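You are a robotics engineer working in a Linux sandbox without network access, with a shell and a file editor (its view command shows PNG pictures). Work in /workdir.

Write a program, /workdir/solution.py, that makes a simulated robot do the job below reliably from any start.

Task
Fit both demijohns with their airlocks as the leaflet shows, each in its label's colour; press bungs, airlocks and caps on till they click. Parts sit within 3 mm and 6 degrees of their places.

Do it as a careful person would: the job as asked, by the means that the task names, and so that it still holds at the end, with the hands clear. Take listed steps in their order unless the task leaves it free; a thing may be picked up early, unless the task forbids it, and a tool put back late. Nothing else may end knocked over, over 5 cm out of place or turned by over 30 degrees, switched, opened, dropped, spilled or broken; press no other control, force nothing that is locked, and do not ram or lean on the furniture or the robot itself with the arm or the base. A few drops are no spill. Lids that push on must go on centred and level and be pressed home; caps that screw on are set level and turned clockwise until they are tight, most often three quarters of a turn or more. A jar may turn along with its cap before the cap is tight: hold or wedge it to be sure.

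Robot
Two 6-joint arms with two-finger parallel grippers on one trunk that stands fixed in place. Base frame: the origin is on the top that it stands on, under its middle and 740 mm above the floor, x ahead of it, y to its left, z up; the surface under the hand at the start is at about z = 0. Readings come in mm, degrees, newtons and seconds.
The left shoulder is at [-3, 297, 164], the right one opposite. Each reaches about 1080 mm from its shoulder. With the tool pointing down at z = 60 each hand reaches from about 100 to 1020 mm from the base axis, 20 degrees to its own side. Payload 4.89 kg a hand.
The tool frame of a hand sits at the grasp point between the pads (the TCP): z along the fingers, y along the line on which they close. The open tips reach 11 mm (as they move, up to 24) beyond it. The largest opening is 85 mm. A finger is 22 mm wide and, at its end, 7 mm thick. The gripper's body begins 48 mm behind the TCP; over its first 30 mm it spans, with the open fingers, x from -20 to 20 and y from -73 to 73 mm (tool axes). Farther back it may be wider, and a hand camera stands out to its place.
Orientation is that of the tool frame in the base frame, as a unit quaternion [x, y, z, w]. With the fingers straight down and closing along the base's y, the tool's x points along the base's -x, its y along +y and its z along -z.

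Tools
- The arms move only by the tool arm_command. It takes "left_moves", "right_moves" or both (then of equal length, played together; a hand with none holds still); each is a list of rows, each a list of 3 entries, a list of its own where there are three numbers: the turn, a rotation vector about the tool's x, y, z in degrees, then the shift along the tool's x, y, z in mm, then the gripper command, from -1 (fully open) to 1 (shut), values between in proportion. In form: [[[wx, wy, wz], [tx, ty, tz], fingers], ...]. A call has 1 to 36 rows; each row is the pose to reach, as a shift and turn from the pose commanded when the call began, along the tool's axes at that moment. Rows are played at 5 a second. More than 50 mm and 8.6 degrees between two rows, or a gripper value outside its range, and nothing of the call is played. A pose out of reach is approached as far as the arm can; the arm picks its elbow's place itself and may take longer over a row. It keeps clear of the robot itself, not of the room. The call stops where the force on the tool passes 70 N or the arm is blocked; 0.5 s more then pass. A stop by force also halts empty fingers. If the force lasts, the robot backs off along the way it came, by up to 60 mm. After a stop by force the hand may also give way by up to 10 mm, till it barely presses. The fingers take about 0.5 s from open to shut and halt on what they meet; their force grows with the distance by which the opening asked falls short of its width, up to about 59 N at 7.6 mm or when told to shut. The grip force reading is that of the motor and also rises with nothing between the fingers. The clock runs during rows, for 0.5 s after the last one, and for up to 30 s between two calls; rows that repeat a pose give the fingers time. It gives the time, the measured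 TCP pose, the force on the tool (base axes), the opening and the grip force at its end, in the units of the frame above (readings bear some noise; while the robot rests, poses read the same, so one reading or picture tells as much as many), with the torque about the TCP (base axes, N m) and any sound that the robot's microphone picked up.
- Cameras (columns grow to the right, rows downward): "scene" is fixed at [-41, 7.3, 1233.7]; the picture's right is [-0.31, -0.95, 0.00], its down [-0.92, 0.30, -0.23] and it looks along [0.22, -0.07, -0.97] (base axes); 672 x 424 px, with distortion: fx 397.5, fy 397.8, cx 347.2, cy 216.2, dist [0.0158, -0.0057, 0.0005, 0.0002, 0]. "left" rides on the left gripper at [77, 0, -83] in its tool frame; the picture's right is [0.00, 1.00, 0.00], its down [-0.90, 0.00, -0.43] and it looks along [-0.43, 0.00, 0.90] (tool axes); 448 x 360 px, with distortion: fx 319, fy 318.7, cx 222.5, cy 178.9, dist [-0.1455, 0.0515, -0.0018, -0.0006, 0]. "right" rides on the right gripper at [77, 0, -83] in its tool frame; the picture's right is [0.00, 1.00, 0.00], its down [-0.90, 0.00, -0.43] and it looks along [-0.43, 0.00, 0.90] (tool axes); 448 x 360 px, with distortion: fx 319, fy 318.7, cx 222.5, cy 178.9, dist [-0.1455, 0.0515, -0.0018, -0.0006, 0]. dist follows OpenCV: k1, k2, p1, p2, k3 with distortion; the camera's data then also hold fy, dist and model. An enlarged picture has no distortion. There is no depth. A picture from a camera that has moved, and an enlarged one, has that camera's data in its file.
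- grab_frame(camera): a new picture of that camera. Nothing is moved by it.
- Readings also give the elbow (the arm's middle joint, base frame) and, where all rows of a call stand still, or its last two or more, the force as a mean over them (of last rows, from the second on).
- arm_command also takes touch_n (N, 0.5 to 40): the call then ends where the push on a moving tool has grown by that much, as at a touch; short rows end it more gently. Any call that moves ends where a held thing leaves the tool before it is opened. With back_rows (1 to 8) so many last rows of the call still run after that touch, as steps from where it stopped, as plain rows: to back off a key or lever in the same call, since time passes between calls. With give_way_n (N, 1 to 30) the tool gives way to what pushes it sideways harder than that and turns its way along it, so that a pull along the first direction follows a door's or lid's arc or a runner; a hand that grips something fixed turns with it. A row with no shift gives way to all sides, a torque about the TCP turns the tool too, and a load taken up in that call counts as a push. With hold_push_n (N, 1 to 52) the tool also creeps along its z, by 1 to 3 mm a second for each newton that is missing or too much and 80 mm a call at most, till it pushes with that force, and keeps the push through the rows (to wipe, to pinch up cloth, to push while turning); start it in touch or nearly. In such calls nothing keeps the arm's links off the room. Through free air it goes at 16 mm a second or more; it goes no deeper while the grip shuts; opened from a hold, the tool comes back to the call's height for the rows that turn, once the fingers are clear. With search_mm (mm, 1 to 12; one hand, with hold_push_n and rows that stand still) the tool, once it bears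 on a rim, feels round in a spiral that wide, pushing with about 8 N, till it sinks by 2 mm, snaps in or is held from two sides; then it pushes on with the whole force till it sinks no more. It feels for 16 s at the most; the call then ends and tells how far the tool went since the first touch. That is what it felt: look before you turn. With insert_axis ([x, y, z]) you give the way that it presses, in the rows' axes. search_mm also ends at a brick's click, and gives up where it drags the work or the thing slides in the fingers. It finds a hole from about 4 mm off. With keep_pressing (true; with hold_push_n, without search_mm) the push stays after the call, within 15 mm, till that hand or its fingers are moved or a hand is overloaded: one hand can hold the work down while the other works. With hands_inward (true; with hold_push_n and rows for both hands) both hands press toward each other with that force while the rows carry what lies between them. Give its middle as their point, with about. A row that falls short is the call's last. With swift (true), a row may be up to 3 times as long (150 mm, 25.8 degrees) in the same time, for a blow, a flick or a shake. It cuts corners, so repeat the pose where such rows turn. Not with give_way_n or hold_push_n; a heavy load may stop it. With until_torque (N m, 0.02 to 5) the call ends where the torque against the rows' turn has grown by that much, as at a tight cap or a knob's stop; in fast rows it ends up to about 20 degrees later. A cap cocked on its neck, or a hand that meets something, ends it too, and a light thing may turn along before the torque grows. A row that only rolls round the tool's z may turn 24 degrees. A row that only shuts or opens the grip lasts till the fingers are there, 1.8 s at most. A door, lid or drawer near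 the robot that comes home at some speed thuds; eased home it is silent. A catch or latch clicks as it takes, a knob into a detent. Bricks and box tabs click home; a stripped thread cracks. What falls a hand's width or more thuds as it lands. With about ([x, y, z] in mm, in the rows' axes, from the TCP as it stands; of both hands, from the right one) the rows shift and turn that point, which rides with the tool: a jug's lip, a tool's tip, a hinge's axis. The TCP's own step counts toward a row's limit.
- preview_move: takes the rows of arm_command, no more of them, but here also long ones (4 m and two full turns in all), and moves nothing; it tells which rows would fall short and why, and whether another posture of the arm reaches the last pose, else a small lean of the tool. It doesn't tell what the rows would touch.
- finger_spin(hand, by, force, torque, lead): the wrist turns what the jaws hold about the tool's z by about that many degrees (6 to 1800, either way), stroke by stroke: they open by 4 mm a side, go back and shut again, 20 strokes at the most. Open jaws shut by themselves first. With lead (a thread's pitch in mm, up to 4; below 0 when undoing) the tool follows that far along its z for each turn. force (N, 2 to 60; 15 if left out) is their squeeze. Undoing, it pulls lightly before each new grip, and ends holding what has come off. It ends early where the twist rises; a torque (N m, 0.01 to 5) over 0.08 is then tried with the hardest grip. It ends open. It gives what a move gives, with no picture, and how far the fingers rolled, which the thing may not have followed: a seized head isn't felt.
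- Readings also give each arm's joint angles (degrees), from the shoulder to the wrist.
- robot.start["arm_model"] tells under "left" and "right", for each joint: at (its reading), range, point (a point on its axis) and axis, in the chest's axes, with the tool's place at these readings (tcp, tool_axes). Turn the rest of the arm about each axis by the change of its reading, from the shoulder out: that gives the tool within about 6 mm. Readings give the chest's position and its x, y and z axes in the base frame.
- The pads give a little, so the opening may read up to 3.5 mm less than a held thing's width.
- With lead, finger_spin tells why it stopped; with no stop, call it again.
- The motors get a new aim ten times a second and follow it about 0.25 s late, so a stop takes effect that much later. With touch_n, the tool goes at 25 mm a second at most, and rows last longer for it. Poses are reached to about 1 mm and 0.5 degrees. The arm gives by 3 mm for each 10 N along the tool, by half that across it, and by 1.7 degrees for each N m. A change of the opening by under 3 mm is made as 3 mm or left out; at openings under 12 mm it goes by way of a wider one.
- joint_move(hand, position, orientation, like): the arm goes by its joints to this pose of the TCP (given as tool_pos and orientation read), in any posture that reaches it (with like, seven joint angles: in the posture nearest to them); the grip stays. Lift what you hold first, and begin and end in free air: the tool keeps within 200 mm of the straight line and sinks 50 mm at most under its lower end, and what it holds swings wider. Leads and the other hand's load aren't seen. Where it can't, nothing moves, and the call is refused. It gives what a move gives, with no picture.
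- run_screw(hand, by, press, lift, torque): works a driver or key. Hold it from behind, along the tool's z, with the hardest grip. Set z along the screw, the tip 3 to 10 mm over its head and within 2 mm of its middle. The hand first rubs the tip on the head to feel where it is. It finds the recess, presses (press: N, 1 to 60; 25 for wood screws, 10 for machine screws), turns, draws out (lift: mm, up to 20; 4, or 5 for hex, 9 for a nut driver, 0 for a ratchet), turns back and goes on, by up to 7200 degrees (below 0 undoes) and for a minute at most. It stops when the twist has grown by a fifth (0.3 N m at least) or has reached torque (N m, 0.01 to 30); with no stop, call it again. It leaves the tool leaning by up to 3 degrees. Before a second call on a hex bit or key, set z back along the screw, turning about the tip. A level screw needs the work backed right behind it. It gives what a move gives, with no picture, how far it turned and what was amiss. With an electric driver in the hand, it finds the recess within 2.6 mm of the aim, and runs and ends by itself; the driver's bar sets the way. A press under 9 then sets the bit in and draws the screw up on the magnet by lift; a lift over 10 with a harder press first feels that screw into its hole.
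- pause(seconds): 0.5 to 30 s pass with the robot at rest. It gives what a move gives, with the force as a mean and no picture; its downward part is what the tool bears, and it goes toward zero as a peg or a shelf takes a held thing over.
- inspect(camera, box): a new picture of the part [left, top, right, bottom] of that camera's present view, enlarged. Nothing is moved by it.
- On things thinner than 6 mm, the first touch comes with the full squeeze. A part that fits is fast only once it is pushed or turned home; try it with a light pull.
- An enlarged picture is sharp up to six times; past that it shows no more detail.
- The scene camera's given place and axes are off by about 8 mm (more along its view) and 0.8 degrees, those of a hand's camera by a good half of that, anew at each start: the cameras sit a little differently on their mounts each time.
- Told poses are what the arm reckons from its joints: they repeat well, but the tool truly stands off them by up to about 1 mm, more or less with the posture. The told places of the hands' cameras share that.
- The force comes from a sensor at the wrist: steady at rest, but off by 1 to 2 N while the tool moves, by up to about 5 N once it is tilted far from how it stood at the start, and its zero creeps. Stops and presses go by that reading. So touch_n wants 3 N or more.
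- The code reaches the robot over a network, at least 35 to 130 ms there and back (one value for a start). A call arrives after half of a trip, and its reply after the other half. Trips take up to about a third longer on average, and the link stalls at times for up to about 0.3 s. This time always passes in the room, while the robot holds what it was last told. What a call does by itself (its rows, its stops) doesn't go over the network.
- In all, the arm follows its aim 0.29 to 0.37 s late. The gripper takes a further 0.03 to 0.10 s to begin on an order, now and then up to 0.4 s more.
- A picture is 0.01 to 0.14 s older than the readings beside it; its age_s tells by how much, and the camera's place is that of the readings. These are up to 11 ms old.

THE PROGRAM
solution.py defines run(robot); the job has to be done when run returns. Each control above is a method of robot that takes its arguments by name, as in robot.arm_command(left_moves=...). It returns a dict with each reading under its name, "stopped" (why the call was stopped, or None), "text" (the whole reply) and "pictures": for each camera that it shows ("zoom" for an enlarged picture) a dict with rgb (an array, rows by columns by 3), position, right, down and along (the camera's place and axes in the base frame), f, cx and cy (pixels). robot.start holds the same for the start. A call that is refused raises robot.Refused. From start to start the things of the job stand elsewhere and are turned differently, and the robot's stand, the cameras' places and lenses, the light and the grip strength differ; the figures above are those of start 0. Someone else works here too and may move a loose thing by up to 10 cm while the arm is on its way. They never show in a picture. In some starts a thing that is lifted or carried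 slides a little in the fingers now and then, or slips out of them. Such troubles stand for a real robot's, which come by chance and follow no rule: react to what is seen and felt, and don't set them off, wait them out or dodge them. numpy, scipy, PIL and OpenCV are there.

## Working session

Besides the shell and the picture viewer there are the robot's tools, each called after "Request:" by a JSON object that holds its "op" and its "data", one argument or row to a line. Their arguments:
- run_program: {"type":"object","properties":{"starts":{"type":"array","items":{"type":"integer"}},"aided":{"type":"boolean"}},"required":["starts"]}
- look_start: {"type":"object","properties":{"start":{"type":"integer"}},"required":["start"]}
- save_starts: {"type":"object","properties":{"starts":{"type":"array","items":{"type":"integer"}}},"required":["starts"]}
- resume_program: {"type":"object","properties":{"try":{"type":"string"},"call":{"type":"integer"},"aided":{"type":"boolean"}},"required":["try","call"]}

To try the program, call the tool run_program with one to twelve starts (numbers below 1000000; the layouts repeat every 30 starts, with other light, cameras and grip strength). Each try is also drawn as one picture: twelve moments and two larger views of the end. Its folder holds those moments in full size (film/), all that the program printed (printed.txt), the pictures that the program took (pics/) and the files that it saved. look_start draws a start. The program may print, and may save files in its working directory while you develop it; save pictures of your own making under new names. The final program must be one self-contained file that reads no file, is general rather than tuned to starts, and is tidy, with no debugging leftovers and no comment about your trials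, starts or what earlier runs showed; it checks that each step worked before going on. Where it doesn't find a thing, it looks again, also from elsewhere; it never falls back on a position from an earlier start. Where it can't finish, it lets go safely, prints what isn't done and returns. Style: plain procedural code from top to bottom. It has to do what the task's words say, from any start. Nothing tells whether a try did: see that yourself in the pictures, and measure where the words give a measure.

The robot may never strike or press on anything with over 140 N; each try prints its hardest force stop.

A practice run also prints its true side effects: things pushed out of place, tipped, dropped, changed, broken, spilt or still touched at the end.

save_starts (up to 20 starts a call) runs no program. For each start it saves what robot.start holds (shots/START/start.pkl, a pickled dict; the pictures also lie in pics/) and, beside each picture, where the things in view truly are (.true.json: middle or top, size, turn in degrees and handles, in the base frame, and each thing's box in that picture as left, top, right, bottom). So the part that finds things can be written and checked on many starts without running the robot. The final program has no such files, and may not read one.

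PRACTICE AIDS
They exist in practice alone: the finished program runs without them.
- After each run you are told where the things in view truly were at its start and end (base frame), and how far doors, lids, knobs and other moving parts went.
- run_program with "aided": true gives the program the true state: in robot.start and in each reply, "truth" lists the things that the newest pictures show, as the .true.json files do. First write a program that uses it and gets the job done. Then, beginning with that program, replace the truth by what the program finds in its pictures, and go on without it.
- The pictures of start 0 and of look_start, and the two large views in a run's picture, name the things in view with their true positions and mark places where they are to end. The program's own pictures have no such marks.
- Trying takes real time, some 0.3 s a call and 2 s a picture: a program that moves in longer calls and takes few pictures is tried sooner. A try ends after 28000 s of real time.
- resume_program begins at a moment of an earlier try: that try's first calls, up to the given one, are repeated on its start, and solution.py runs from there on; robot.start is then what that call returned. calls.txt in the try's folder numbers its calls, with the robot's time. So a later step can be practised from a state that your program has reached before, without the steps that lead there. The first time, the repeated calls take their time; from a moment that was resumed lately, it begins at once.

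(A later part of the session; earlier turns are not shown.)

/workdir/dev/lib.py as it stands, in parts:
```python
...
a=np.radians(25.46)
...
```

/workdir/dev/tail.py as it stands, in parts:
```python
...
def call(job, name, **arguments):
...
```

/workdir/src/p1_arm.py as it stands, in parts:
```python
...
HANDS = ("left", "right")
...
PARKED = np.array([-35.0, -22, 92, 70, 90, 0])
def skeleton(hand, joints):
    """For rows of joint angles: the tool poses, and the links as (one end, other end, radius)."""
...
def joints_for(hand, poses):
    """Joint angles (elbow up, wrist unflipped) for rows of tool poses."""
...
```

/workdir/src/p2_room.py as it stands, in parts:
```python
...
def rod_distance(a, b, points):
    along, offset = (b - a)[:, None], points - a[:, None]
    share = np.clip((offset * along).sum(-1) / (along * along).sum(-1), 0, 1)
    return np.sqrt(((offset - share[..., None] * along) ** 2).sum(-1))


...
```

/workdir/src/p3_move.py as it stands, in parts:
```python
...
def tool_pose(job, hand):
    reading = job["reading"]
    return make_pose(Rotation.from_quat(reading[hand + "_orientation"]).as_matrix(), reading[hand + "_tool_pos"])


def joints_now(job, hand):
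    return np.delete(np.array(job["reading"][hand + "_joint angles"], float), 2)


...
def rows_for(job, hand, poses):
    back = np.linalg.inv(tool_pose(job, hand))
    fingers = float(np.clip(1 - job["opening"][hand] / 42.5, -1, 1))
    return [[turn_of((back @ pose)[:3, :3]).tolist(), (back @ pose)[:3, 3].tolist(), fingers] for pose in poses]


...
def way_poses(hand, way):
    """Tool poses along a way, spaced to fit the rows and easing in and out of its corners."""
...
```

```bash
cd /workdir; cat dev/tail.py dev/lib.py dev/show.py dev/mk.sh dev/g2.py dev/e1.py; ls runs | tail -20; ls runs/022_start8
```

```text
# ================================================================ DEV ONLY
import pickle, time, traceback, functools
np.set_printoptions(precision=1, suppress=True, linewidth=200)
DEV = {"depth": 0, "truth": {}, "pics": [], "job": None, "events": []}

def _t(job): return f"[{job['reading']['clock']:6.1f}]" if job else ""
_LOG = open("log.txt", "w")
def _say(*a): print(_t(DEV["job"]), " " * DEV["depth"], *a, file=_LOG, flush=True)
def _axis(p): return f"{p[:3,3]} tilt {angle_between(p[:3,2],UP):.0f} hd {np.degrees(np.arctan2(p[1,2],p[0,2])):.0f}"
def _truth(kind, colour, place, fresh=True):
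    name = {"cup": "bubble cup", "cap": f"{colour} airlock cap"}.get(kind, f"{colour} {kind}")
    ts = [t for t in DEV.get("last", []) if t["name"] == name]
    if not ts: return "T?"
    t = min(ts, key=lambda t: np.linalg.norm(np.array(t["centre"]) - place))
    return f"err {place - np.array(t['centre'])} Ttilt {t['tilt']}"

_call = call
def call(job, name, **arguments):
    DEV["job"] = job; DEV["n"] = DEV.get("n", 0) + 1
    p0 = {h: np.array(job["reading"][h + "_tool_pos"]) for h in HANDS}
    reply = _call(job, name, **arguments)
    if "truth" in reply: DEV["last"] = reply["truth"]
    heard = [l for l in reply["text"].splitlines() if l.startswith(("heard", "felt", "search"))]
    st = reply.get("stopped")
    if (st and "as much as was asked" not in st and "search_mm" not in arguments) or heard: _say("!! call", DEV["n"], (st or "")[:110], heard)
    if "search_mm" in arguments:
        h = "left" if "left_moves" in arguments else "right"
        _say("SEARCH", np.array(reply[h + "_tool_pos"]) - p0[h], (st or "")[30:70])
    return reply

_take = take
def take(job, hand, box_px=None):
    p = _take(job, hand, box_px); p["n"] = DEV["n"]; p["truth"] = DEV.get("last"); p["ctx"] = list(DEV.get("stack", [])); DEV["pics"].append(p); return p

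def _wrap(name, after=None, before=None):
    f = globals()[name]
    @functools.wraps(f)
    def g(*a, **k):
        if before: _say(name, ">", before(*a, **k))
        DEV["depth"] += 1; DEV.setdefault("stack", []).append(name); t0 = time.process_time()
        try: r = f(*a, **k)
        finally: DEV["depth"] -= 1; DEV["stack"].pop()
        if after:
            s = after(r, *a, **k)
            if s is not None: _say(name, s, f"#{DEV.get('n')} cpu {time.process_time()-t0:.1f}")
        return r
    globals()[name] = g

def _last_pic(**k): DEV["pics"][-1].update(k)
def _m(kind, colour, pose):
    g, a = match(DEV["pics"][-1:], kind, colour, pose); _last_pic(fit=(kind, colour, pose)); return f"m {g[0]/max(a[0],1):.2f}/{a[0]:.0f}"
def _rec(r, job, pictures, place, tint):
    if r is None: return f"NONE at {place} {tint} ({len(pictures)} pics)"
    g, a = match(pictures, r["kind"], r["colour"], r["pose"])
    for p in pictures: p["fit"] = (r["kind"], r["colour"], r["pose"])
    return f"{r['colour']} {r['kind']} {_axis(r['pose'])} m {np.round(g/a*100)} {_truth(r['kind'], r['colour'], r['pose'][:3,3])}"
def _grip(g): return None if g is None else f"{g[:3,3]} pitch {(180-np.degrees(np.arctan2(g[0,2],g[2,2]))+180)%360-180:.1f}"
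def _seen(r, job, hand, part, grip):
    w = job["reading"][hand + "_grip_width"], job["reading"][hand + "_finger_force"]
    if r is None: return f"LOST {w}"
    pose = tool_pose(job, hand) @ r
    return f"{_grip(grip)} -> {_grip(r)} w {w} {_m(part['kind'], part['colour'], pose)} tilt {angle_between(pose[:3,2],UP):.0f} {_truth(part['kind'], part['colour'], pose[:3,3])}"
_wrap("learn_bench", lambda r, job: f"{r} necks {job.get('unlabelled')} low {[s['pose'][:2,3] for s in job['low']]} spots {len(job['spots'])}")
_wrap("calibrate", lambda r, *a: "NONE" if r is None else None)
_wrap("label_tints", lambda r, *a: f"{r}")
_wrap("read_labels", lambda r, job: f"{r} {job['necks']}")
_wrap("recognise", _rec)
_wrap("search", lambda r, job, near=None: f"missing {missing_parts(job)}", lambda job, near=None: f"near {near} missing {missing_parts(job)}")
_wrap("look_at", lambda r, job, place, *a, **k: f"NONE {place}" if r is None else None)
_wrap("travel", lambda r, job, hand, goal, load=None: None if r else f"FAILED {hand} {goal} from {joints_now(job, hand)}")
_wrap("circles_centre", lambda r, p, guess, i, o: (p.setdefault("circles", []).append((r[0], i, o)), f"{r[0]} d {r[0]-guess} plain {r[1]:.2f} r{i}")[1])
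_wrap("choose_plan", lambda r, job, part, seat: "NONE" if r is None else f"{r['hand']} cost {r['cost']:.1f} direct {r['direct']} grip {_grip(r['grip'])} open {r['opening']} lean {angle_between(r['tool'][:3,2],-UP):.0f} park {r['other_joints'][0]}")
_wrap("still_there", lambda r, job, hand, part: f"{r} {_axis(part['pose'])} {_m(part['kind'], part['colour'], part['pose'])} {_truth(part['kind'], part['colour'], part['pose'][:3,3])}")
_wrap("grip_seen", _seen)
_wrap("follow", lambda r, job, hand, path, **k: None if r else f"SHORT {tool_pose(job, hand)[:3,3] - path[-1][:3,3]} {job['reading'][hand + '_contact_force']}")
_wrap("pick_up", lambda r, *a: f"{_grip(r)}" if r is None else None)
_wrap("lower", lambda r, job, hand, tool, *a: f"above {r:.1f} w {job['reading'][hand + '_grip_width']} F {job['reading'][hand + '_contact_force']}")
_wrap("put_down", lambda r, *a: "done", lambda *a: "")
_wrap("set_on_seat", lambda r, job, hand, part, grip, seat: f"{r[0]}" if not r[0] else None)
_wrap("press_home", lambda r, job, hand, kind, seat: f"{r}")
_wrap("cup_offset", lambda r, job, hand, neck: f"{r} {_truth('cup', None, neck + 43 * UP + (0 if r is None else r))}")
_wrap("centre_cup", lambda r, *a: f"{r}")
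_wrap("fit", lambda r, job, kind, colour: f"=== {colour} {kind} {r}", lambda job, kind, colour: f"{colour} {kind}")

_run = run
def run(robot):
    try: _run(robot)
    except Exception: traceback.print_exc(); print(traceback.format_exc())
    finally:
        job = DEV["job"]
        for p in DEV["pics"]:
            p.pop("tints", None); p.pop("open", None)
            if p["wood"] is None: p["wood"] = job["wood"][p["hand"]]; p["pose"] = p["told"] @ job["fix"][p["hand"]]
        pickle.dump({"pics": DEV["pics"], "job": {k: v for k, v in job.items() if k not in ("robot", "reading")}}, open("dump.pkl", "wb"))
        print("calls", DEV.get("n"), "pics", len(DEV["pics"]), "cpu", round(time.process_time()), "clock", job["reading"]["clock"])
import glob,pickle,json,sys,time
for f in sorted(glob.glob('/workdir/src/p[0-9]*.py')): exec(compile(open(f).read(),f,'exec'))
np.set_printoptions(precision=2,suppress=True,linewidth=170)
a=np.radians(25.46)
CAM=make_pose(np.c_[[0,1,0],[-np.cos(a),0,-np.sin(a)],[-np.sin(a),0,np.cos(a)]],[77.9,0,-82.7])
def save(name,ims,cols):
    H=max(i.shape[0] for i in ims);W=max(i.shape[1] for i in ims);M=np.zeros(((len(ims)+cols-1)//cols*H,cols*W,3),np.uint8)
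    for k,i in enumerate(ims):
        i=np.nan_to_num(i)
        if i.ndim==2:i=np.dstack([i]*3)
        M[k//cols*H:k//cols*H+i.shape[0],k%cols*W:k%cols*W+i.shape[1]]=np.clip(i,0,255)
    cv2.imwrite('/workdir/pics/'+name+'.png',M[:,:,::-1])
def dumps(pat='01[12]_start*'):
    for f in sorted(glob.glob('/workdir/runs/'+pat+'/dump.pkl')):
        yield f.split('/')[-2],pickle.load(open(f,'rb'))
def overlay(p,kind=None,pose=None,text=None):
    im=p['rgb'].copy()
    if kind is None and 'fit' in p: kind,_,pose=p['fit']
    if kind is not None:
        for m,c in zip(draw_part(p,kind,pose),((0,255,255),(255,0,255))):
            cv2.drawContours(im,cv2.findContours((m>60).astype(np.uint8),cv2.RETR_LIST,cv2.CHAIN_APPROX_NONE)[0],-1,c,1)
    for c,i,o in p.get('circles',[]):
        for r in (i,o): cv2.polylines(im,[np.round(project(p,c+r*ring(60))*16).astype(np.int32)],True,(0,255,255),1,cv2.LINE_AA,4)
    cv2.putText(im,text or str(p.get('n','')),(4,16),0,0.55,(0,0,0),3);cv2.putText(im,text or str(p.get('n','')),(4,16),0,0.55,(255,255,0),1)
    return im
def load(run):
    d=pickle.load(open(glob.glob(f'/workdir/runs/{run}/dump.pkl')[0],'rb'));d['by']={p['n']:p for p in d['pics']};return d
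def fake(job,left=PARKED,right=PARKED):
    job['reading']={}
    for h,q in zip(HANDS,(left,right)):
        T=skeleton(h,q)[0][0]
        job['reading'].update({h+'_joint angles':np.insert(q,2,0),h+'_tool_pos':T[:3,3],h+'_orientation':Rotation.from_matrix(T[:3,:3]).as_quat(),h+'_grip_width':85})
    return job
exec(open('/workdir/dev/lib.py').read())
ims=[];plain=False
for a in sys.argv[2:]:
    if a=='plain': plain=True
    elif 'start' in a: d=load(a);name=a.split('start')[1]
    else:
        n=int(a);p=d['by'].get(n) or d['by'][min(d['by'],key=lambda k:abs(k-n))]
        if plain: p=dict(p);p.pop('fit',None)
        ims.append(overlay(p,text=f"{name}#{p['n']}"))
save('a',ims,int(sys.argv[1]))
cd /workdir; cat src/p[0-9]*.py > solution.py; for f in "$@"; do cat dev/$f >> solution.py; done; python -c "import ast;ast.parse(open('/workdir/solution.py').read())"; wc -l solution.py
exec(open('/workdir/dev/lib.py').read())
d=load('021_start3');job=fake(d['job'])
job['fitted']={'red':['bung'],'green':['bung']}
for n in (31,35,39,43,47,51,59):
    kind,colour,pose=d['by'][n]['fit'];part={'kind':kind,'colour':colour,'pose':pose};job['parts']=[part]
    job['fitted']={c:list(STEPS[:STEPS.index(kind)]) for c in COLOURS}
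    t0=time.time();r=choose_plan(job,part,seat_pose(job['necks'][colour or 'red'],kind))
    print(kind,colour,round(time.time()-t0,1),None if r is None else (r['hand'],round(r['cost'],1),r['direct'],r['grip'][:3,2:].T.ravel(),r['opening'],r['tool'][2,:3],r['other_joints'][0]))
exec(open('/workdir/dev/lib.py').read())
def truth(p,kind,colour,place):
    name={"cup":"bubble cup","cap":f"{colour} airlock cap"}.get(kind,f"{colour} {kind}")
    ts=[t for t in p['truth'] or [] if t['name']==name]
    return min(ts,key=lambda t:np.linalg.norm(np.array(t['centre'])-place)) if ts else None
if __name__=='__main__':
  R={};ims=[]
  for f in sorted(glob.glob('/workdir/runs/022_start*')):
    d=load(f.split('/')[-1])
    for p in d['pics'][:150]:
        if 'fit' not in p or p['ctx'][-1] not in('still_there','grip_seen'): continue
        kind,colour,pose=p['fit'];t=truth(p,kind,colour,pose[:3,3])
        if t is None: continue
        tints(p);t0=time.time();c=np.array(t['centre'])
        if p['ctx'][-1]=='still_there': s,q=fit_edges([p],kind,pose,3*np.eye(3)[:2],4*UP)
        else: s,q=fit_edges([p],kind,pose,3*p['tool'][:3,[0,2]].T,6*p['tool'][:3,1])
        tl=lambda q:min(abs(angle_between(q[:3,2],UP)-t['tilt']),abs(180-angle_between(q[:3,2],UP)-t['tilt']))
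        R.setdefault((p['ctx'][-1],kind,colour),[]).append([s,*(pose[:3,3]-c),*(q[:3,3]-c),tl(pose),tl(q),time.time()-t0])
        if s<0.35 or np.linalg.norm(q[:3,3]-c)>2.5 or tl(q)>3.5: ims.append(overlay(p,kind,q,f"{f[-2:]}#{p['n']} {s:.2f} {(q[:3,3]-c).round(1)} {tl(q):.0f}")[:300,:400])
  for k in sorted(R,key=str):
    v=np.array(R[k]);print(k,len(v),'score',np.percentile(v[:,0],[0,10,50]),'old',np.percentile(np.linalg.norm(v[:,1:4],axis=1),[50,90]),'new',np.percentile(np.linalg.norm(v[:,4:7],axis=1),[50,90]),'z',np.median(v[:,6]).round(2),'tilt',np.percentile(v[:,7],90).round(1),np.percentile(v[:,8],90).round(1),v[:,9].mean().round(2))
  print(len(ims));save('a',ims[:20],4)
014_start52
015_start52
016_start52
017_start52
018_start52
019_start52
020_start52
021_start3
022_start0
022_start1
022_start10
022_start11
022_start2
022_start3
022_start4
022_start5
022_start6
022_start7
022_start8
022_start9
calls.txt
dump.pkl
film
film.png
pics
printed.txt
solution.py
```

View /workdir/runs/022_start8/film.png

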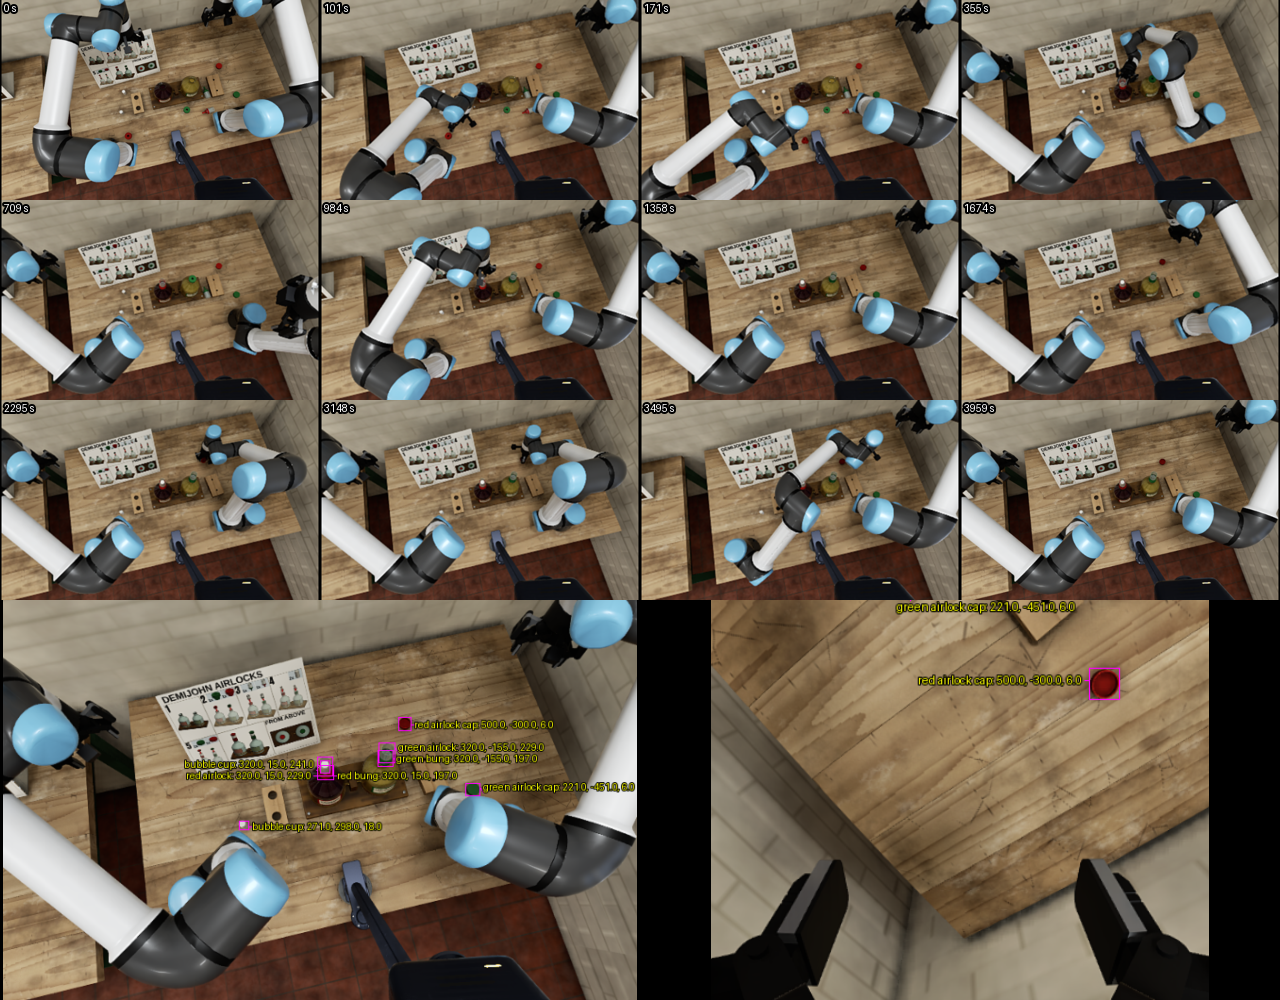

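```bash
cd /workdir; cut -c1-260 runs/022_start8/printed.txt | head -150
```

```text
[  52.7]  learn_bench True necks [array([318.,  17., 198.]), array([ 318., -153.,  198.])] low [array([318., -68.]), array([308., 192.]), array([ 310., -328.])] spots 64 #23 cpu 7.4
[  62.0]    label_tints [766.5   0. ] #25 cpu 0.0
[  64.4]    label_tints [  0. 567.] #27 cpu 0.0
[  64.4]  read_labels True {'red': array([318.,  17., 198.]), 'green': array([ 318., -153.,  198.])} #27 cpu 0.2
[  71.1]  recognise green bung [ 192.5 -107.2   15.1] tilt 0 hd 0 m [96. 93.] err [0.5 0.8 0.1] Ttilt 0 #31 cpu 0.5
[  78.5]  recognise red airlock [ 155.8 -236.2   18.2] tilt 90 hd -84 m [80. 89.] err [-0.2  0.8  0.2] Ttilt 90 #35 cpu 0.7
[  87.6]  recognise green airlock [ 278.7 -260.6   18.2] tilt 90 hd -174 m [91. 82.] err [-1.3  0.4  0.2] Ttilt 90 #39 cpu 0.8
[ 101.5]  recognise red bung [114.2 282.7  15.1] tilt 0 hd 0 m [96. 96.] err [-0.8  1.7  0.1] Ttilt 0 #44 cpu 0.5
[ 113.2]  recognise red cap [ 442.  -399.9    6. ] tilt 0 hd 0 m [90. 91.] err [-1.   1.1  0. ] Ttilt 0 #48 cpu 0.5
[ 127.9]  recognise green cap [ 221.3 -450.4    6. ] tilt 0 hd 0 m [87. 90.] err [0.3 0.6 0. ] Ttilt 0 #53 cpu 0.6
[ 138.9]  recognise None cup [398.4 262.2  18. ] tilt 0 hd 0 m [105. 109.] err [-1.6  1.2  0. ] Ttilt 0 #58 cpu 0.8
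[ 146.8]  recognise None cup [269.8 299.5  18. ] tilt 0 hd 0 m [94. 83.] err [-1.2  1.5  0. ] Ttilt 0 #62 cpu 0.6
[ 146.8]  fit > red bung
[ 146.8]    choose_plan left cost 11.5 direct True grip [10.5  0.  26. ] pitch -30.0 open 62 lean 30 park -35.0 #62 cpu 0.7
[ 151.5]    circles_centre [318.8  15.8 198. ] d [ 0.8 -1.2  0. ] plain 0.30 r15 #64 cpu 0.1
[ 155.0]      still_there True [114.  282.4  15.1] tilt 0 hd 0 m 0.95/1623 err [-1.   1.4  0.1] Ttilt 0 #66 cpu 0.0
[ 160.5]      still_there True [114.  282.   15.1] tilt 0 hd 0 m 0.91/1363 err [-1.   1.   0.1] Ttilt 0 #68 cpu 0.0
[ 164.8]      grip_seen [11.   0.  26.2] pitch -29.9 -> [11.   0.  26.2] pitch -29.9 w (39.3, 6.6) m 0.97/1231 tilt 0 err [0.3 0.4 0.4] Ttilt 0 #71 cpu 0.0
[ 168.4]        !! call 72 stopped in row 15 (left hand): the held thing left the tool; the commanded pose is now the measured one ['heard: thud']
[ 168.4]      travel FAILED left [ 45.2 -15.5 122.1 135.6  97.5  13.2] from [ 45.4 -25.1 133.8  94.3 111.7  81.6] #72 cpu 0.1
[ 168.4]      grip_seen LOST (37.2, 0.0) #72 cpu 0.0
[ 168.4]    set_on_seat False #72 cpu 0.1
[ 168.4]    search > near [190.9 223.3 180.8] missing [('bung', 'red')]
[ 182.2]      recognise red bung [34.7 67.4 18. ] tilt 59 hd 50 m [97. 99.] err [-0.3  1.4 -0. ] Ttilt 61 #80 cpu 0.5
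[ 182.2]    search missing [] #80 cpu 1.6
[ 182.2]    choose_plan left cost 15.4 direct True grip [-13.5   0.   24.5] pitch 45.0 open 62 lean 15 park -35.0 #80 cpu 0.4
[ 187.1]      still_there True [35.6 66.9 18. ] tilt 59 hd 49 m 0.98/1550 err [ 0.6  0.9 -0. ] Ttilt 61 #82 cpu 0.0
[ 192.7]      still_there True [35.8 66.1 18. ] tilt 59 hd 49 m 0.96/1744 err [ 0.8  0.1 -0. ] Ttilt 61 #84 cpu 0.0
[ 197.0]      grip_seen [-14.3   0.   25.2] pitch 45.1 -> [-14.3   0.   25.2] pitch 45.1 w (39.3, 6.3) m 0.94/1598 tilt 60 err [ 0.7  0.9 -0.1] Ttilt 61 #87 cpu 0.0
[ 201.6]      grip_seen [-14.3   0.   25.2] pitch 45.1 -> [-14.3   0.   25.2] pitch 45.1 w (39.3, 5.8) m 0.96/1597 tilt 0 err [-0.5  0.1 -0.1] Ttilt 2 #89 cpu 0.0
[ 208.7]      lower above 1.8 w 40.8 F [-2.2, -0.9, 1.0] #92 cpu 0.0
[ 219.6]      lower above 0.4 w 14.1 F [-0.2, 0.5, 1.1] #97 cpu 0.0
[ 225.2]      !! call 100  ['heard: snap']
[ 226.9]    press_home True #101 cpu 0.0
[ 226.9]  fit === red bung True #101 cpu 3.5
[ 226.9]  fit > green bung
[ 226.9]    choose_plan left cost 3.0 direct True grip [ 0.  0. 26.] pitch 0.0 open 62 lean 0 park -35.0 #101 cpu 1.0
[ 230.3]    circles_centre [ 318.8 -155.   198. ] d [ 0.8 -2.   0. ] plain 0.30 r15 #103 cpu 0.1
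[ 233.6]      still_there True [ 191.8 -107.2   15.1] tilt 0 hd 0 m 0.92/1532 err [-0.2  0.8  0.1] Ttilt 0 #105 cpu 0.0
[ 239.3]      still_there True [ 191.9 -107.6   15.1] tilt 0 hd 0 m 0.82/1608 err [-0.1  0.4  0.1] Ttilt 0 #107 cpu 0.0
[ 243.6]      grip_seen [ 0.3  0.  26.9] pitch 0.0 -> [ 0.3  0.  26.9] pitch 0.0 w (39.6, 7.7) m 0.84/1454 tilt 0 err [-0.5  0.2  0.5] Ttilt 0 #110 cpu 0.0
[ 246.7]      grip_seen [ 0.3  0.  26.9] pitch 0.0 -> [ 0.3  0.  26.9] pitch 0.0 w (39.6, 7.4) m 0.88/1452 tilt 0 err [-0.6 -0.1  0.1] Ttilt 0 #112 cpu 0.0
[ 253.8]      lower above 0.8 w 41.7 F [-0.2, -0.1, 0.7] #115 cpu 0.0
[ 263.5]      lower above 0.6 w 13.5 F [-0.6, -0.7, 0.9] #120 cpu 0.0
[ 269.2]      !! call 123  ['heard: snap']
[ 270.9]    press_home True #124 cpu 0.0
[ 270.9]  fit === green bung True #124 cpu 1.5
[ 270.9]  fit > red airlock
[ 270.9]    choose_plan right cost 18.9 direct True grip [27.  0.  8.] pitch -105.0 open 56 lean 21 park -35.0 #124 cpu 0.4
[ 281.4]    circles_centre [320.7  15.7 212. ] d [ 1.9 -0.1  0. ] plain 0.56 r19 #127 cpu 0.0
[ 285.6]      still_there True [ 156.4 -237.4   18.2] tilt 90 hd -83 m 0.92/1430 err [ 0.4 -0.4  0.2] Ttilt 90 #129 cpu 0.0
[ 291.2]      still_there True [ 156.4 -237.1   18.2] tilt 90 hd -83 m 0.87/1239 err [ 0.4 -0.1  0.2] Ttilt 90 #131 cpu 0.0
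[ 294.8]        !! call 133 stopped in row 7 (right hand): the held thing left the tool; the commanded pose is now the measured one []
[ 294.8]      follow SHORT [ -4.4  -6.  -35.9] [-1.0, -0.6, -0.5] #133 cpu 0.0
[ 294.8]      grip_seen LOST (28.8, 0.1) #133 cpu 0.0
[ 294.8]    pick_up None #133 cpu 0.3
[ 294.8]    search > near [ 155.8 -236.2   18.2] missing [('airlock', 'red')]
[ 308.0]      recognise red airlock [ 140.7 -282.2   18.2] tilt 90 hd -82 m [80. 83.] err [0.7 0.8 0.2] Ttilt 90 #141 cpu 0.6
[ 308.0]    search missing [] #141 cpu 1.5
[ 308.0]    choose_plan right cost 31.9 direct True grip [-22.5   0.    2. ] pitch 120.0 open 56 lean 30 park -35.0 #141 cpu 0.5
[ 313.5]      still_there True [ 139.  -282.2   18.2] tilt 90 hd -81 m 0.99/1200 err [-1.   0.8  0.2] Ttilt 90 #143 cpu 0.0
[ 319.0]      still_there True [ 139.1 -282.3   18.2] tilt 90 hd -81 m 0.98/994 err [-0.9  0.7  0.2] Ttilt 90 #145 cpu 0.0
[ 323.9]      grip_seen [-22.5  -0.    2.6] pitch 120.1 -> [-22.5  -0.    2.6] pitch 120.1 w (35.7, 28.0) m 1.00/920 tilt 90 err [-0.6 -0.   0. ] Ttilt 90 #148 cpu 0.0
[ 330.0]      grip_seen [-22.5  -0.    2.6] pitch 120.1 -> [-22.5  -0.    2.6] pitch 120.1 w (35.7, 27.7) m 1.15/567 tilt 0 err [ 0.4  0.4 -0.2] Ttilt 0 #150 cpu 0.0
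[ 336.4]      lower above 11.5 w 35.7 F [-3.2, -2.1, -2.7] #153 cpu 0.0
[ 355.3]      SEARCH clock: 355.3 | left_tool_pos: [390.4, 487.2, 449.9] | left_orientation: [-0.3, 0.954, -0.002, 0.001] | left_contact_force: [-0.9, -0.6, -0.1] | left_mean force: [-1.05, -0.48, 0.04] | left_wrist_torque: [0.08, -0.14, -0.02] | left_grip_wid
[ 370.0]      lower above 0.7 w 27.6 F [-0.1, -0.1, 1.2] #159 cpu 0.0
[ 375.7]      !! call 162  ['heard: snap']
[ 377.4]    press_home True #163 cpu 0.1
[ 377.4]  fit === red airlock True #163 cpu 3.2
[ 377.4]  fit > green airlock
[ 377.4]    choose_plan right cost 69.8 direct True grip [-40.5   0.   21.5] pitch 90.0 open 56 lean 15 park -35.0 #163 cpu 1.6
[ 381.1]    circles_centre [ 318.9 -154.3  212. ] d [0.1 0.7 0. ] plain 0.26 r19 #165 cpu 0.1
[ 384.9]      still_there True [ 279.6 -260.2   18.2] tilt 90 hd -174 m 0.96/1037 err [-0.4  0.8  0.2] Ttilt 90 #167 cpu 0.0
[ 390.4]      follow SHORT [-0.1  0.6  6.4] [-0.6, 0.3, 1.8] #168 cpu 0.0
[ 390.4]      still_there True [ 279.6 -260.4   18.2] tilt 90 hd -174 m 0.91/1027 err [-0.4  0.6  0.2] Ttilt 90 #169 cpu 0.0
[ 393.2]    pick_up None #170 cpu 0.1
[ 393.2]    search > near [ 278.7 -260.6   18.2] missing [('airlock', 'green')]
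[ 406.0]      recognise green airlock [ 279.8 -260.5   19.6] tilt 91 hd -175 m [78. 89.] err [-0.2  0.5  1.6] Ttilt 90 #178 cpu 0.6
[ 406.0]    search missing [] #178 cpu 1.6
[ 406.0]    choose_plan left cost 69.7 direct True grip [22.5  0.  21.5] pitch -90.0 open 41 lean 1 park 60.0 #178 cpu 1.9
[ 421.5]      still_there True [ 279.3 -260.9   19.6] tilt 91 hd -174 m 0.82/1315 err [-0.7  0.1  1.6] Ttilt 90 #181 cpu 0.0
[ 426.9]      follow SHORT [-0.2  0.5  8.6] [-1.0, -0.1, 1.0] #182 cpu 0.0
[ 426.9]      still_there True [ 280.3 -261.8   19.6] tilt 91 hd -174 m 0.72/1285 err [ 0.3 -0.8  1.6] Ttilt 90 #183 cpu 0.1
[ 429.8]    pick_up None #184 cpu 0.4
[ 429.8]    search > near [ 279.8 -260.5   19.6] missing [('airlock', 'green')]
[ 455.9]      recognise green airlock [ 278.6 -260.2   17.4] tilt 91 hd -175 m [75. 88.] err [-1.4  0.8 -0.6] Ttilt 90 #193 cpu 0.9
[ 455.9]    search missing [] #193 cpu 2.3
[ 455.9]    choose_plan left cost 75.5 direct True grip [21.  0. 32.] pitch -60.0 open 41 lean 32 park 60.0 #193 cpu 1.5
[ 472.0]      still_there True [ 278.9 -261.3   17.4] tilt 91 hd -174 m 0.98/1134 err [-1.1 -0.3 -0.6] Ttilt 90 #197 cpu 0.0
[ 477.2]      follow SHORT [ 0.4  0.3 13. ] [-2.4, -1.1, 0.4] #198 cpu 0.0
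[ 477.2]      still_there True [ 279.  -261.5   17.4] tilt 91 hd -174 m 0.94/1181 err [-1.  -0.5 -0.6] Ttilt 90 #199 cpu 0.0
[ 479.8]    pick_up None #200 cpu 0.2
[ 479.8]    search > near [ 278.6 -260.2   17.4] missing [('airlock', 'green')]
[ 484.5]        travel FAILED right [-35. -22.  92.  70.  90.   0.] from [  4.  -21.   72.7  51.4  90.1   0.2] #203 cpu 0.1
[ 487.2]        travel FAILED right [-35. -22.  92.  70.  90.   0.] from [  4.  -21.   72.7  51.4  90.1   0.2] #206 cpu 0.1
[ 490.0]        travel FAILED right [-35. -22.  92.  70.  90.   0.] from [  4.  -21.   72.7  51.4  90.1   0.2] #209 cpu 0.1
[ 492.7]        travel FAILED right [-35. -22.  92.  70.  90.   0.] from [  4.  -21.   72.7  51.4  90.1   0.2] #212 cpu 0.1
[ 492.7]      look_at NONE [ 278.6 -260.2   20. ] #212 cpu 0.5
[ 495.7]        travel FAILED right [-35. -22.  92.  70.  90.   0.] from [  4.  -21.   72.7  51.4  90.1   0.2] #215 cpu 0.1
[ 498.4]        travel FAILED right [-35. -22.  92.  70.  90.   0.] from [  4.  -21.   72.7  51.4  90.1   0.2] #218 cpu 0.1
[ 501.2]        travel FAILED right [-35. -22.  92.  70.  90.   0.] from [  4.  -21.   72.7  51.4  90.1   0.2] #221 cpu 0.1
[ 503.9]        travel FAILED right [-35. -22.  92.  70.  90.   0.] from [  4.  -21.   72.7  51.4  90.1   0.2] #224 cpu 0.1
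[ 503.9]      look_at NONE [ 278.6 -260.2   20. ] #224 cpu 0.4
[ 506.8]      travel FAILED right [-35. -22.  92.  70.  90.   0.] from [  4.  -21.   72.7  51.4  90.1   0.2] #227 cpu 0.1
[ 509.5]      travel FAILED right [-35. -22.  92.  70.  90.   0.] from [  4.  -21.   72.7  51.4  90.1   0.2] #230 cpu 0.1
[ 512.2]      travel FAILED right [-35. -22.  92.  70.  90.   0.] from [  4.  -21.   72.7  51.4  90.1   0.2] #233 cpu 0.1
[ 514.9]      travel FAILED right [-35. -22.  92.  70.  90.   0.] from [  4.  -21.   72.7  51.4  90.1   0.2] #236 cpu 0.1
[ 517.6]      travel FAILED right [-35. -22.  92.  70.  90.   0.] from [  4.  -21.   72.7  51.4  90.1   0.2] #239 cpu 0.1
[ 557.6]      recognise green airlock [ 281.2 -260.6   19.5] tilt 92 hd -176 m [77. 84.] err [1.2 0.4 1.5] Ttilt 90 #255 cpu 0.7
[ 557.6]    search missing [] #255 cpu 3.7
[ 557.6]    choose_plan left cost 79.9 direct True grip [ 7.5  0.  29. ] pitch -60.0 open 41 lean 32 park 60.0 #255 cpu 1.5
[ 573.3]      still_there True [ 279.1 -261.3   19.5] tilt 92 hd -174 m 0.96/1139 err [-0.9 -0.3  1.5] Ttilt 90 #258 cpu 0.1
[ 578.5]      follow SHORT [-0.4 -1.2 12.2] [-2.6, -1.3, 2.0] #259 cpu 0.0
[ 578.5]      still_there True [ 279.6 -261.6   19.5] tilt 92 hd -174 m 0.93/1216 err [-0.4 -0.6  1.5] Ttilt 90 #260 cpu 0.0
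[ 581.2]    pick_up None #261 cpu 0.4
[ 581.2]    search > near [ 281.2 -260.6   19.5] missing [('airlock', 'green')]
[ 586.1]        travel FAILED right [-35. -22.  92.  70.  90.   0.] from [  0.1 -21.3  74.7  53.4  90.    0.1] #264 cpu 0.1
[ 588.9]        travel FAILED right [-35. -22.  92.  70.  90.   0.] from [  0.1 -21.3  74.7  53.4  90.    0.1] #267 cpu 0.1
[ 591.6]        travel FAILED right [-35. -22.  92.  70.  90.   0.] from [  0.1 -21.3  74.7  53.4  90.    0.1] #270 cpu 0.1
[ 594.3]        travel FAILED right [-35. -22.  92.  70.  90.   0.] from [  0.1 -21.3  74.7  53.4  90.    0.1] #273 cpu 0.1
[ 594.3]      look_at NONE [ 281.2 -260.6   20. ] #273 cpu 0.5
[ 597.4]        travel FAILED right [-35. -22.  92.  70.  90.   0.] from [  0.1 -21.3  74.7  53.4  90.    0.1] #276 cpu 0.0
[ 600.1]        travel FAILED right [-35. -22.  92.  70.  90.   0.] from [  0.1 -21.3  74.7  53.4  90.    0.1] #279 cpu 0.1
[ 602.9]        travel FAILED right [-35. -22.  92.  70.  90.   0.] from [  0.1 -21.3  74.7  53.4  90.    0.1] #282 cpu 0.0
[ 605.7]        travel FAILED right [-35. -22.  92.  70.  90.   0.] from [  0.1 -21.3  74.7  53.4  90.    0.1] #285 cpu 0.1
[ 605.7]      look_at NONE [ 281.2 -260.6   20. ] #285 cpu 0.4
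[ 608.5]      travel FAILED right [-35. -22.  92.  70.  90.   0.] from [  0.1 -21.3  74.7  53.4  90.    0.1] #288 cpu 0.1
[ 611.2]      travel FAILED right [-35. -22.  92.  70.  90.   0.] from [  0.1 -21.3  74.7  53.4  90.    0.1] #291 cpu 0.0
[ 613.9]      travel FAILED right [-35. -22.  92.  70.  90.   0.] from [  0.1 -21.3  74.7  53.4  90.    0.1] #294 cpu 0.1
[ 616.6]      travel FAILED right [-35. -22.  92.  70.  90.   0.] from [  0.1 -21.3  74.7  53.4  90.    0.1] #297 cpu 0.1
[ 619.3]      travel FAILED right [-35. -22.  92.  70.  90.   0.] from [  0.1 -21.3  74.7  53.4  90.    0.1] #300 cpu 0.0
[ 659.8]      recognise green airlock [ 279.9 -261.5   18.2] tilt 90 hd -174 m [80. 92.] err [-0.1 -0.5  0.2] Ttilt 90 #316 cpu 0.8
[ 659.8]    search missing [] #316 cpu 4.3
[ 659.8]    choose_plan left cost 88.4 direct True grip [-37.5   0.   29. ] pitch 75.0 open 56 lean 21 park 60.0 #316 cpu 1.8
[ 674.5]      still_there True [ 278.5 -260.4   18.2] tilt 90 hd -174 m 0.85/961 err [-1.5  0.6  0.2] Ttilt 90 #319 cpu 0.0
[ 679.9]      follow SHORT [-0.3  0.6  6.4] [-3.2, -1.7, 1.5] #320 cpu 0.0
[ 679.9]      still_there True [ 277.8 -260.4   18.2] tilt 90 hd -174 m 0.74/876 err [-2.2  0.6  0.2] Ttilt 90 #321 cpu 0.0
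[ 682.8]    pick_up None #322 cpu 0.7
[ 682.8]    search > near [ 279.9 -261.5   18.2] missing [('airlock', 'green')]
[ 682.8]        travel FAILED right [-35. -22.  92.  70.  90.   0.] from [ 60.3 -19.6  44.8  24.8  90.1   0.2] #322 cpu 1.4
[ 682.8]        travel FAILED right [-35. -22.  92.  70.  90.   0.] from [ 60.3 -19.6  44.8  24.8  90.1   0.2] #322 cpu 1.4
[ 682.8]        travel FAILED right [-35. -22.  92.  70.  90.   0.] from [ 60.3 -19.6  44.8  24.8  90.1   0.2] #322 cpu 1.4
[ 682.8]        travel FAILED right [-35. -22.  92.  70.  90.   0.] from [ 60.3 -19.6  44.8  24.8  90.1   0.2] #322 cpu 1.4
[ 682.8]      look_at NONE [ 279.9 -261.5   20. ] #322 cpu 5.8
[ 682.8]        travel FAILED right [-35. -22.  92.  70.  90.   0.] from [ 60.3 -19.6  44.8  24.8  90.1   0.2] #322 cpu 1.3
[ 682.8]        travel FAILED right [-35. -22.  92.  70.  90.   0.] from [ 60.3 -19.6  44.8  24.8  90.1   0.2] #322 cpu 1.3
[ 682.8]        travel FAILED right [-35. -22.  92.  70.  90.   0.] from [ 60.3 -19.6  44.8  24.8  90.1   0.2] #322 cpu 1.4
[ 682.8]        travel FAILED right [-35. -22.  92.  70.  90.   0.] from [ 60.3 -19.6  44.8  24.8  90.1   0.2] #322 cpu 1.3
[ 682.8]      look_at NONE [ 279.9 -261.5   20. ] #322 cpu 5.6
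```

```bash
cd /workdir; sed -n 195,208p runs/022_start8/calls.txt | cut -c1-300; cut -c1-240 runs/022_start10/printed.txt | grep -n "FAILED\|SHORT\|choose_plan" | head -30
```

```text
195 467.5 s arm_command
196 472.0 s arm_command
197 472.1 s inspect
198 477.2 s arm_command
199 477.3 s inspect
200 479.8 s arm_command
201 482.7 s arm_command
202 483.6 s arm_command
203 484.5 s arm_command
204 485.4 s arm_command
205 486.3 s arm_command
206 487.2 s arm_command
207 488.1 s arm_command
208 489.1 s arm_command
14:[ 144.4]    choose_plan left cost 7.1 direct True grip [ 0.  0. 26.] pitch 0.0 open 62 lean 0 park -35.0 #59 cpu 0.6
28:[ 200.6]    choose_plan left cost 2.9 direct True grip [ 0.  0. 26.] pitch 0.0 open 62 lean 0 park -35.0 #84 cpu 0.9
40:[ 242.8]    choose_plan right cost 44.7 direct False grip [21.   0.  -5.5] pitch -135.0 open 56 lean 45 park -35.0 #106 cpu 1.8
43:[ 260.9]      follow SHORT [-1.6 10.3 52.7] [-0.7, 1.7, 1.0] #112 cpu 0.0
49:[ 276.4]    choose_plan left cost 48.9 direct False grip [22.5  0.   2. ] pitch -120.0 open 56 lean 30 park -100.0 #122 cpu 2.1
51:[ 296.6]      follow SHORT [-1.2  7.4 53.7] [1.8, 0.8, 0.6] #127 cpu 0.0
55:[ 302.6]        travel FAILED right [-35. -22.  92.  70.  90.   0.] from [-61.1 -21.3  72.9  51.7  89.9   0.3] #132 cpu 0.1
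56:[ 305.1]        travel FAILED right [-35. -22.  92.  70.  90.   0.] from [-61.1 -21.3  72.9  51.7  89.9   0.3] #135 cpu 0.0
57:[ 307.7]        travel FAILED right [-35. -22.  92.  70.  90.   0.] from [-61.1 -21.3  72.9  51.7  89.9   0.3] #138 cpu 0.0
58:[ 310.2]        travel FAILED right [-35. -22.  92.  70.  90.   0.] from [-61.1 -21.3  72.9  51.7  89.9   0.3] #141 cpu 0.0
60:[ 313.0]        travel FAILED right [-35. -22.  92.  70.  90.   0.] from [-61.1 -21.3  72.9  51.7  89.9   0.3] #144 cpu 0.0
61:[ 315.6]        travel FAILED right [-35. -22.  92.  70.  90.   0.] from [-61.1 -21.3  72.9  51.7  89.9   0.3] #147 cpu 0.0
62:[ 318.1]        travel FAILED right [-35. -22.  92.  70.  90.   0.] from [-61.1 -21.3  72.9  51.7  89.9   0.3] #150 cpu 0.0
63:[ 320.6]        travel FAILED right [-35. -22.  92.  70.  90.   0.] from [-61.1 -21.3  72.9  51.7  89.9   0.3] #153 cpu 0.0
65:[ 323.2]      travel FAILED right [-35. -22.  92.  70.  90.   0.] from [-61.1 -21.3  72.9  51.7  89.9   0.3] #156 cpu 0.0
66:[ 325.8]      travel FAILED right [-35. -22.  92.  70.  90.   0.] from [-61.1 -21.3  72.9  51.7  89.9   0.3] #159 cpu 0.0
67:[ 328.3]      travel FAILED right [-35. -22.  92.  70.  90.   0.] from [-61.1 -21.3  72.9  51.7  89.9   0.3] #162 cpu 0.0
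68:[ 330.9]      travel FAILED right [-35. -22.  92.  70.  90.   0.] from [-61.1 -21.3  72.9  51.7  89.9   0.3] #165 cpu 0.0
69:[ 333.4]      travel FAILED right [-35. -22.  92.  70.  90.   0.] from [-61.1 -21.3  72.9  51.7  89.9   0.3] #168 cpu 0.0
70:[ 333.4]      travel FAILED left [-35. -22.  92.  70.  90.   0.] from [ 76.7  24.6 104.9 159.1  86.3  -6.6] #168 cpu 1.4
71:[ 333.4]      travel FAILED left [-35. -22.  92.  70.  90.   0.] from [ 76.7  24.6 104.9 159.1  86.3  -6.6] #168 cpu 1.4
72:[ 333.4]      travel FAILED left [-35. -22.  92.  70.  90.   0.] from [ 76.7  24.6 104.9 159.1  86.3  -6.6] #168 cpu 1.5
73:[ 333.4]      travel FAILED left [-35. -22.  92.  70.  90.   0.] from [ 76.7  24.6 104.9 159.1  86.3  -6.6] #168 cpu 1.4
74:[ 333.4]      travel FAILED left [-35. -22.  92.  70.  90.   0.] from [ 76.7  24.6 104.9 159.1  86.3  -6.6] #168 cpu 1.5
75:[ 343.5]      travel FAILED right [-35. -22.  92.  70.  90.   0.] from [-61.1 -21.3  72.9  51.7  89.9   0.3] #171 cpu 0.0
76:[ 346.1]      travel FAILED right [-35. -22.  92.  70.  90.   0.] from [-61.1 -21.3  72.9  51.7  89.9   0.3] #174 cpu 0.0
77:[ 348.6]      travel FAILED right [-35. -22.  92.  70.  90.   0.] from [-61.1 -21.3  72.9  51.7  89.9   0.3] #177 cpu 0.0
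78:[ 351.2]      travel FAILED right [-35. -22.  92.  70.  90.   0.] from [-61.1 -21.3  72.9  51.7  89.9   0.3] #180 cpu 0.0
79:[ 353.8]      travel FAILED right [-35. -22.  92.  70.  90.   0.] from [-61.1 -21.3  72.9  51.7  89.9   0.3] #183 cpu 0.0
80:[ 353.8]      travel FAILED left [-35. -22.  92.  70.  90.   0.] from [ 76.7  24.6 104.9 159.1  86.3  -6.6] #183 cpu 1.5
```

```bash
cd /workdir; sed -n 124,134p runs/022_start10/calls.txt; cat > dev/t11.py <<'E'

import time
np.set_printoptions(precision=1, suppress=True, linewidth=200)
def run(robot):
    job = {"robot": robot, "reading": robot.start, "clicked": False, "opening": dict.fromkeys(HANDS, 85)}
    print([joints_now(job, h) for h in HANDS])
    start = joints_for("right", tool_pose(job, "right"))[0]
    poses = way_poses("right", [start, PARKED])
    t0 = time.time(); r = robot.preview_move(right_moves=rows_for(job, "right", poses[:36])); print(time.time() - t0, len(poses))
    print({k: v for k, v in r.items() if k != "pictures"})
    r = call(job, "arm_command", right_moves=rows_for(job, "right", poses[:36]))
    print(r["text"], r["stopped"], list(r))
    print([joints_now(job, h) for h in HANDS])
    T = skeleton("right", PARKED)[0][0]
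    try:
        r = call(job, "joint_move", hand="right", position=T[:3, 3].tolist(), orientation=Rotation.from_matrix(T[:3, :3]).as_quat().tolist(), like=np.insert(PARKED, 2, 0).tolist())
        print(r["text"])
    except robot.Refused as e: print("refused", e)
    print([joints_now(job, h) for h in HANDS])
E
sh dev/mk.sh t11.py
```

```text
124 289.2 s arm_command
125 293.4 s arm_command
126 293.5 s inspect
127 296.6 s arm_command
128 296.7 s inspect
129 298.6 s arm_command
130 300.9 s arm_command
131 301.7 s arm_command
132 302.6 s arm_command
133 303.4 s arm_command
134 304.3 s arm_command
1631 solution.py
```

Request:
{"op": "resume_program", "data": {
  "try": "022_start10",
  "call": 129,
  "aided": true
}}

```text
start 10: the program ran to its end; ended at 301 s after 3 calls; force stops 0; side effects: none; picture: runs/023_start10/film.png
truly, at the start (base frame, mm): bubble cup middle [210.0, 110.0, 18.0], turned -74.0 degrees; bubble cup middle [167.0, 278.0, 18.0], turned -49.0 degrees; red bung middle [288.0, 313.0, 15.0], turned -63.0 degrees; red airlock cap middle [502.0, -120.0, 6.0], turned 60.0 degrees; green bung middle [466.0, 4.0, 15.0], turned -101.0 degrees; green airlock middle [199.0, -216.0, 18.0], turned 12.0 degrees; green airlock cap middle [438.0, -329.0, 6.0], turned -165.0 degrees; airlock leaflet middle [565.0, 365.0, 133.0], turned -102.0 degrees; airlock block middle [310.0, -330.0, 14.0], turned -90.0 degrees; bung block middle [310.0, 190.0, 10.0], turned -90.0 degrees
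truly, at the end (base frame, mm): bubble cup middle [210.0, 110.0, 18.0], turned -74.0 degrees; bubble cup middle [167.0, 278.0, 18.0], turned -49.0 degrees; red bung middle [320.0, 15.0, 197.0], turned -111.0 degrees; red airlock middle [71.0, -286.0, 18.0], turned -84.0 degrees; red airlock cap middle [502.0, -120.0, 6.0], turned 60.0 degrees; green bung middle [320.0, -155.0, 197.0], turned -127.0 degrees; green airlock middle [199.0, -216.0, 18.0], turned 12.0 degrees; green airlock cap middle [438.0, -329.0, 6.0], turned -165.0 degrees; airlock block middle [310.0, -330.0, 14.0], turned -90.0 degrees
0], 'size': [42.0, 42.0, 30.0], 'yaw': -111.0, 'tilt': 0, 'foot_top_z': [182.0, 212.0]}, {'name': 'red airlock cap', 'centre': [502.0, -120.0, 6.0], 'size': [42.0, 42.0, 12.0], 'yaw': 60.0, 'tilt': 0, 'foot_top_z': [0.0, 12.0]}, {'name': 'green bung', 'centre': [320.0, -155.0, 197.0], 'size': [42.0, 42.0, 30.0], 'yaw': -127.0, 'tilt': 0, 'foot_top_z': [182.0, 212.0]}, {'name': 'green airlock', 'centre': [199.0, -216.0, 18.0], 'size': [36.0, 36.0, 78.0], 'yaw': 12.0, 'tilt': 90, 'foot_top_z': [0.0, 36.0]}, {'name': 'green airlock cap', 'centre': [438.0, -329.0, 6.0], 'size': [42.0, 42.0, 12.0], 'yaw': -165.0, 'tilt': 0, 'foot_top_z': [0.0, 12.0]}, {'name': 'airlock block', 'centre': [310.0, -330.0, 14.0], 'size': [80.0, 144.0, 28.0], 'yaw': -90.0, 'tilt': 0, 'foot_top_z': [0.0, 28.0]}]}
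clock: 300.7
left_tool_pos: [71.3, -281.4, 140.0]
left_orientation: [0.649, 0.716, -0.173, 0.191]
left_contact_force: [1.1, 0.6, 0.0]
left_wrist_torque: [-0.03, 0.12, -0.12]
left_grip_width: 56.4
left_finger_force: 0.1
left_joint angles: [76.7, 24.6, 0.0, 104.9, 159.1, 86.3, -6.6]
left_elbow: [94.2, 245.8, 550.0]
right_tool_pos: [300.1, -576.7, 560.9]
right_orientation: [0.509, 0.861, -0.001, 0.0]
right_contact_force: [0.3, -0.1, 0.1]
right_wrist_torque: [0.02, 0.02, 0.0]
right_grip_width: 85.3
right_finger_force: 0.1
right_joint angles: [-60.9, -21.3, 0.0, 73.0, 51.8, 90.1, 0.3]
right_elbow: [-8.9, -281.9, 559.9]
right hand out of reach, approached as far as the arm can: row 7 (row 7: the arm would meet the other arm; short by 15.0 mm and 3.0 degrees)
right joints allow a turn about the tool's z of: [170.0, -170.0]
chest position: [-0.2, -0.2, 164.1]
chest axes: [[1.0, 0.0001, 0.0], [-0.0001, 1.0, 0.0], [0.0, 0.0, 1.0]] None ['stopped', 'text', 'clock', 'left_tool_pos', 'left_orientation', 'left_contact_force', 'left_wrist_torque', 'left_grip_width', 'left_finger_force', 'left_joint angles', 'left_elbow', 'right_tool_pos', 'right_orientation', 'right_contact_force', 'right_wrist_torque', 'right_grip_width', 'right_finger_force', 'right_joint angles', 'right_elbow', 'right hand out of reach, approached as far as the arm can', "right joints allow a turn about the tool's z of", 'chest position', 'chest axes', 'truth', 'pictures']
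[array([ 76.7,  24.6, 104.9, 159.1,  86.3,  -6.6]), array([-60.9, -21.3,  73. ,  51.8,  90.1,   0.3])]
refused it found no way there; nothing moved
[array([ 76.7,  24.6, 104.9, 159.1,  86.3,  -6.6]), array([-60.9, -21.3,  73. ,  51.8,  90.1,   0.3])]
```

```bash
cd /workdir; head -c 1200 runs/023_start10/printed.txt; echo; python - <<'E'
exec(open('/workdir/dev/lib.py').read())
def seg(a,b,c,d):
    P=a+np.linspace(0,1,60)[:,None]*(b-a);return rod_distance(c[None],d[None],P[None]).min()
def pairs(ql,qr):
    L=skeleton('left',ql)[1];R=skeleton('right',qr)[1]
    o=sorted((seg(a[0],b[0],c[0],d[0])-r-s,n,m,seg(a[0],b[0],c[0],d[0])) for n,(a,b,r) in L.items() for m,(c,d,s) in R.items())
    print([(round(x,1),n,m,round(y)) for x,n,m,y in o[:4]])
pairs([76.7,24.6,104.9,159.1,86.3,-6.6],[-60.9,-21.3,73,51.8,90.1,.3])
E
```

```text
[array([ 76.7,  24.6, 104.9, 159.1,  86.3,  -6.6]), array([-99.4, -20. ,  44.8,  25.1,  90. ,   0.4])]
0.1592874526977539 13
{'stopped': None, 'text': 'right hand would fall short: row 7, 8, 9, 10, 11, 12, 13 (row 7: the arm would meet the other arm; short by 15.0 mm and 3.0 degrees; no clear posture reaches the last pose from here)', 'right hand would fall short': 'row 7, 8, 9, 10, 11, 12, 13 (row 7: the arm would meet the other arm; short by 15.0 mm and 3.0 degrees; no clear posture reaches the last pose from here)', 'truth': [{'name': 'bubble cup', 'centre': [210.0, 110.0, 18.0], 'size': [21.0, 21.0, 36.0], 'yaw': -74.0, 'tilt': 0, 'foot_top_z': [0.0, 36.0]}, {'name': 'bubble cup', 'centre': [167.0, 278.0, 18.0], 'size': [21.0, 21.0, 36.0], 'yaw': -49.0, 'tilt': 0, 'foot_top_z': [0.0, 36.0]}, {'name': 'red bung', 'centre': [320.0, 15.0, 197.0], 'size': [42.0, 42.0, 30.0], 'yaw': -111.0, 'tilt': 0, 'foot_top_z': [182.0, 212.0]}, {'name': 'red airlock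 cap', 'centre': [502.0, -120.0, 6.0], 'size': [42.0, 42.0, 12.0], 'yaw': 60.0, 'tilt': 0, 'foot_top_z': [0.0, 12.0]}, {'name': 'green bung', 'centre': [320.0, -155.0, 197.0], 'size': [42.0, 42.0, 30.0], 'yaw': -127.0, 'tilt': 0, 'foo
[(np.float64(48.9), 'link', 'upper', 143), (np.float64(119.2), 'link', 'elbow', 221), (np.float64(137.2), 'wrist', 'upper', 233), (np.float64(151.4), 'fore', 'upper', 245)]
```

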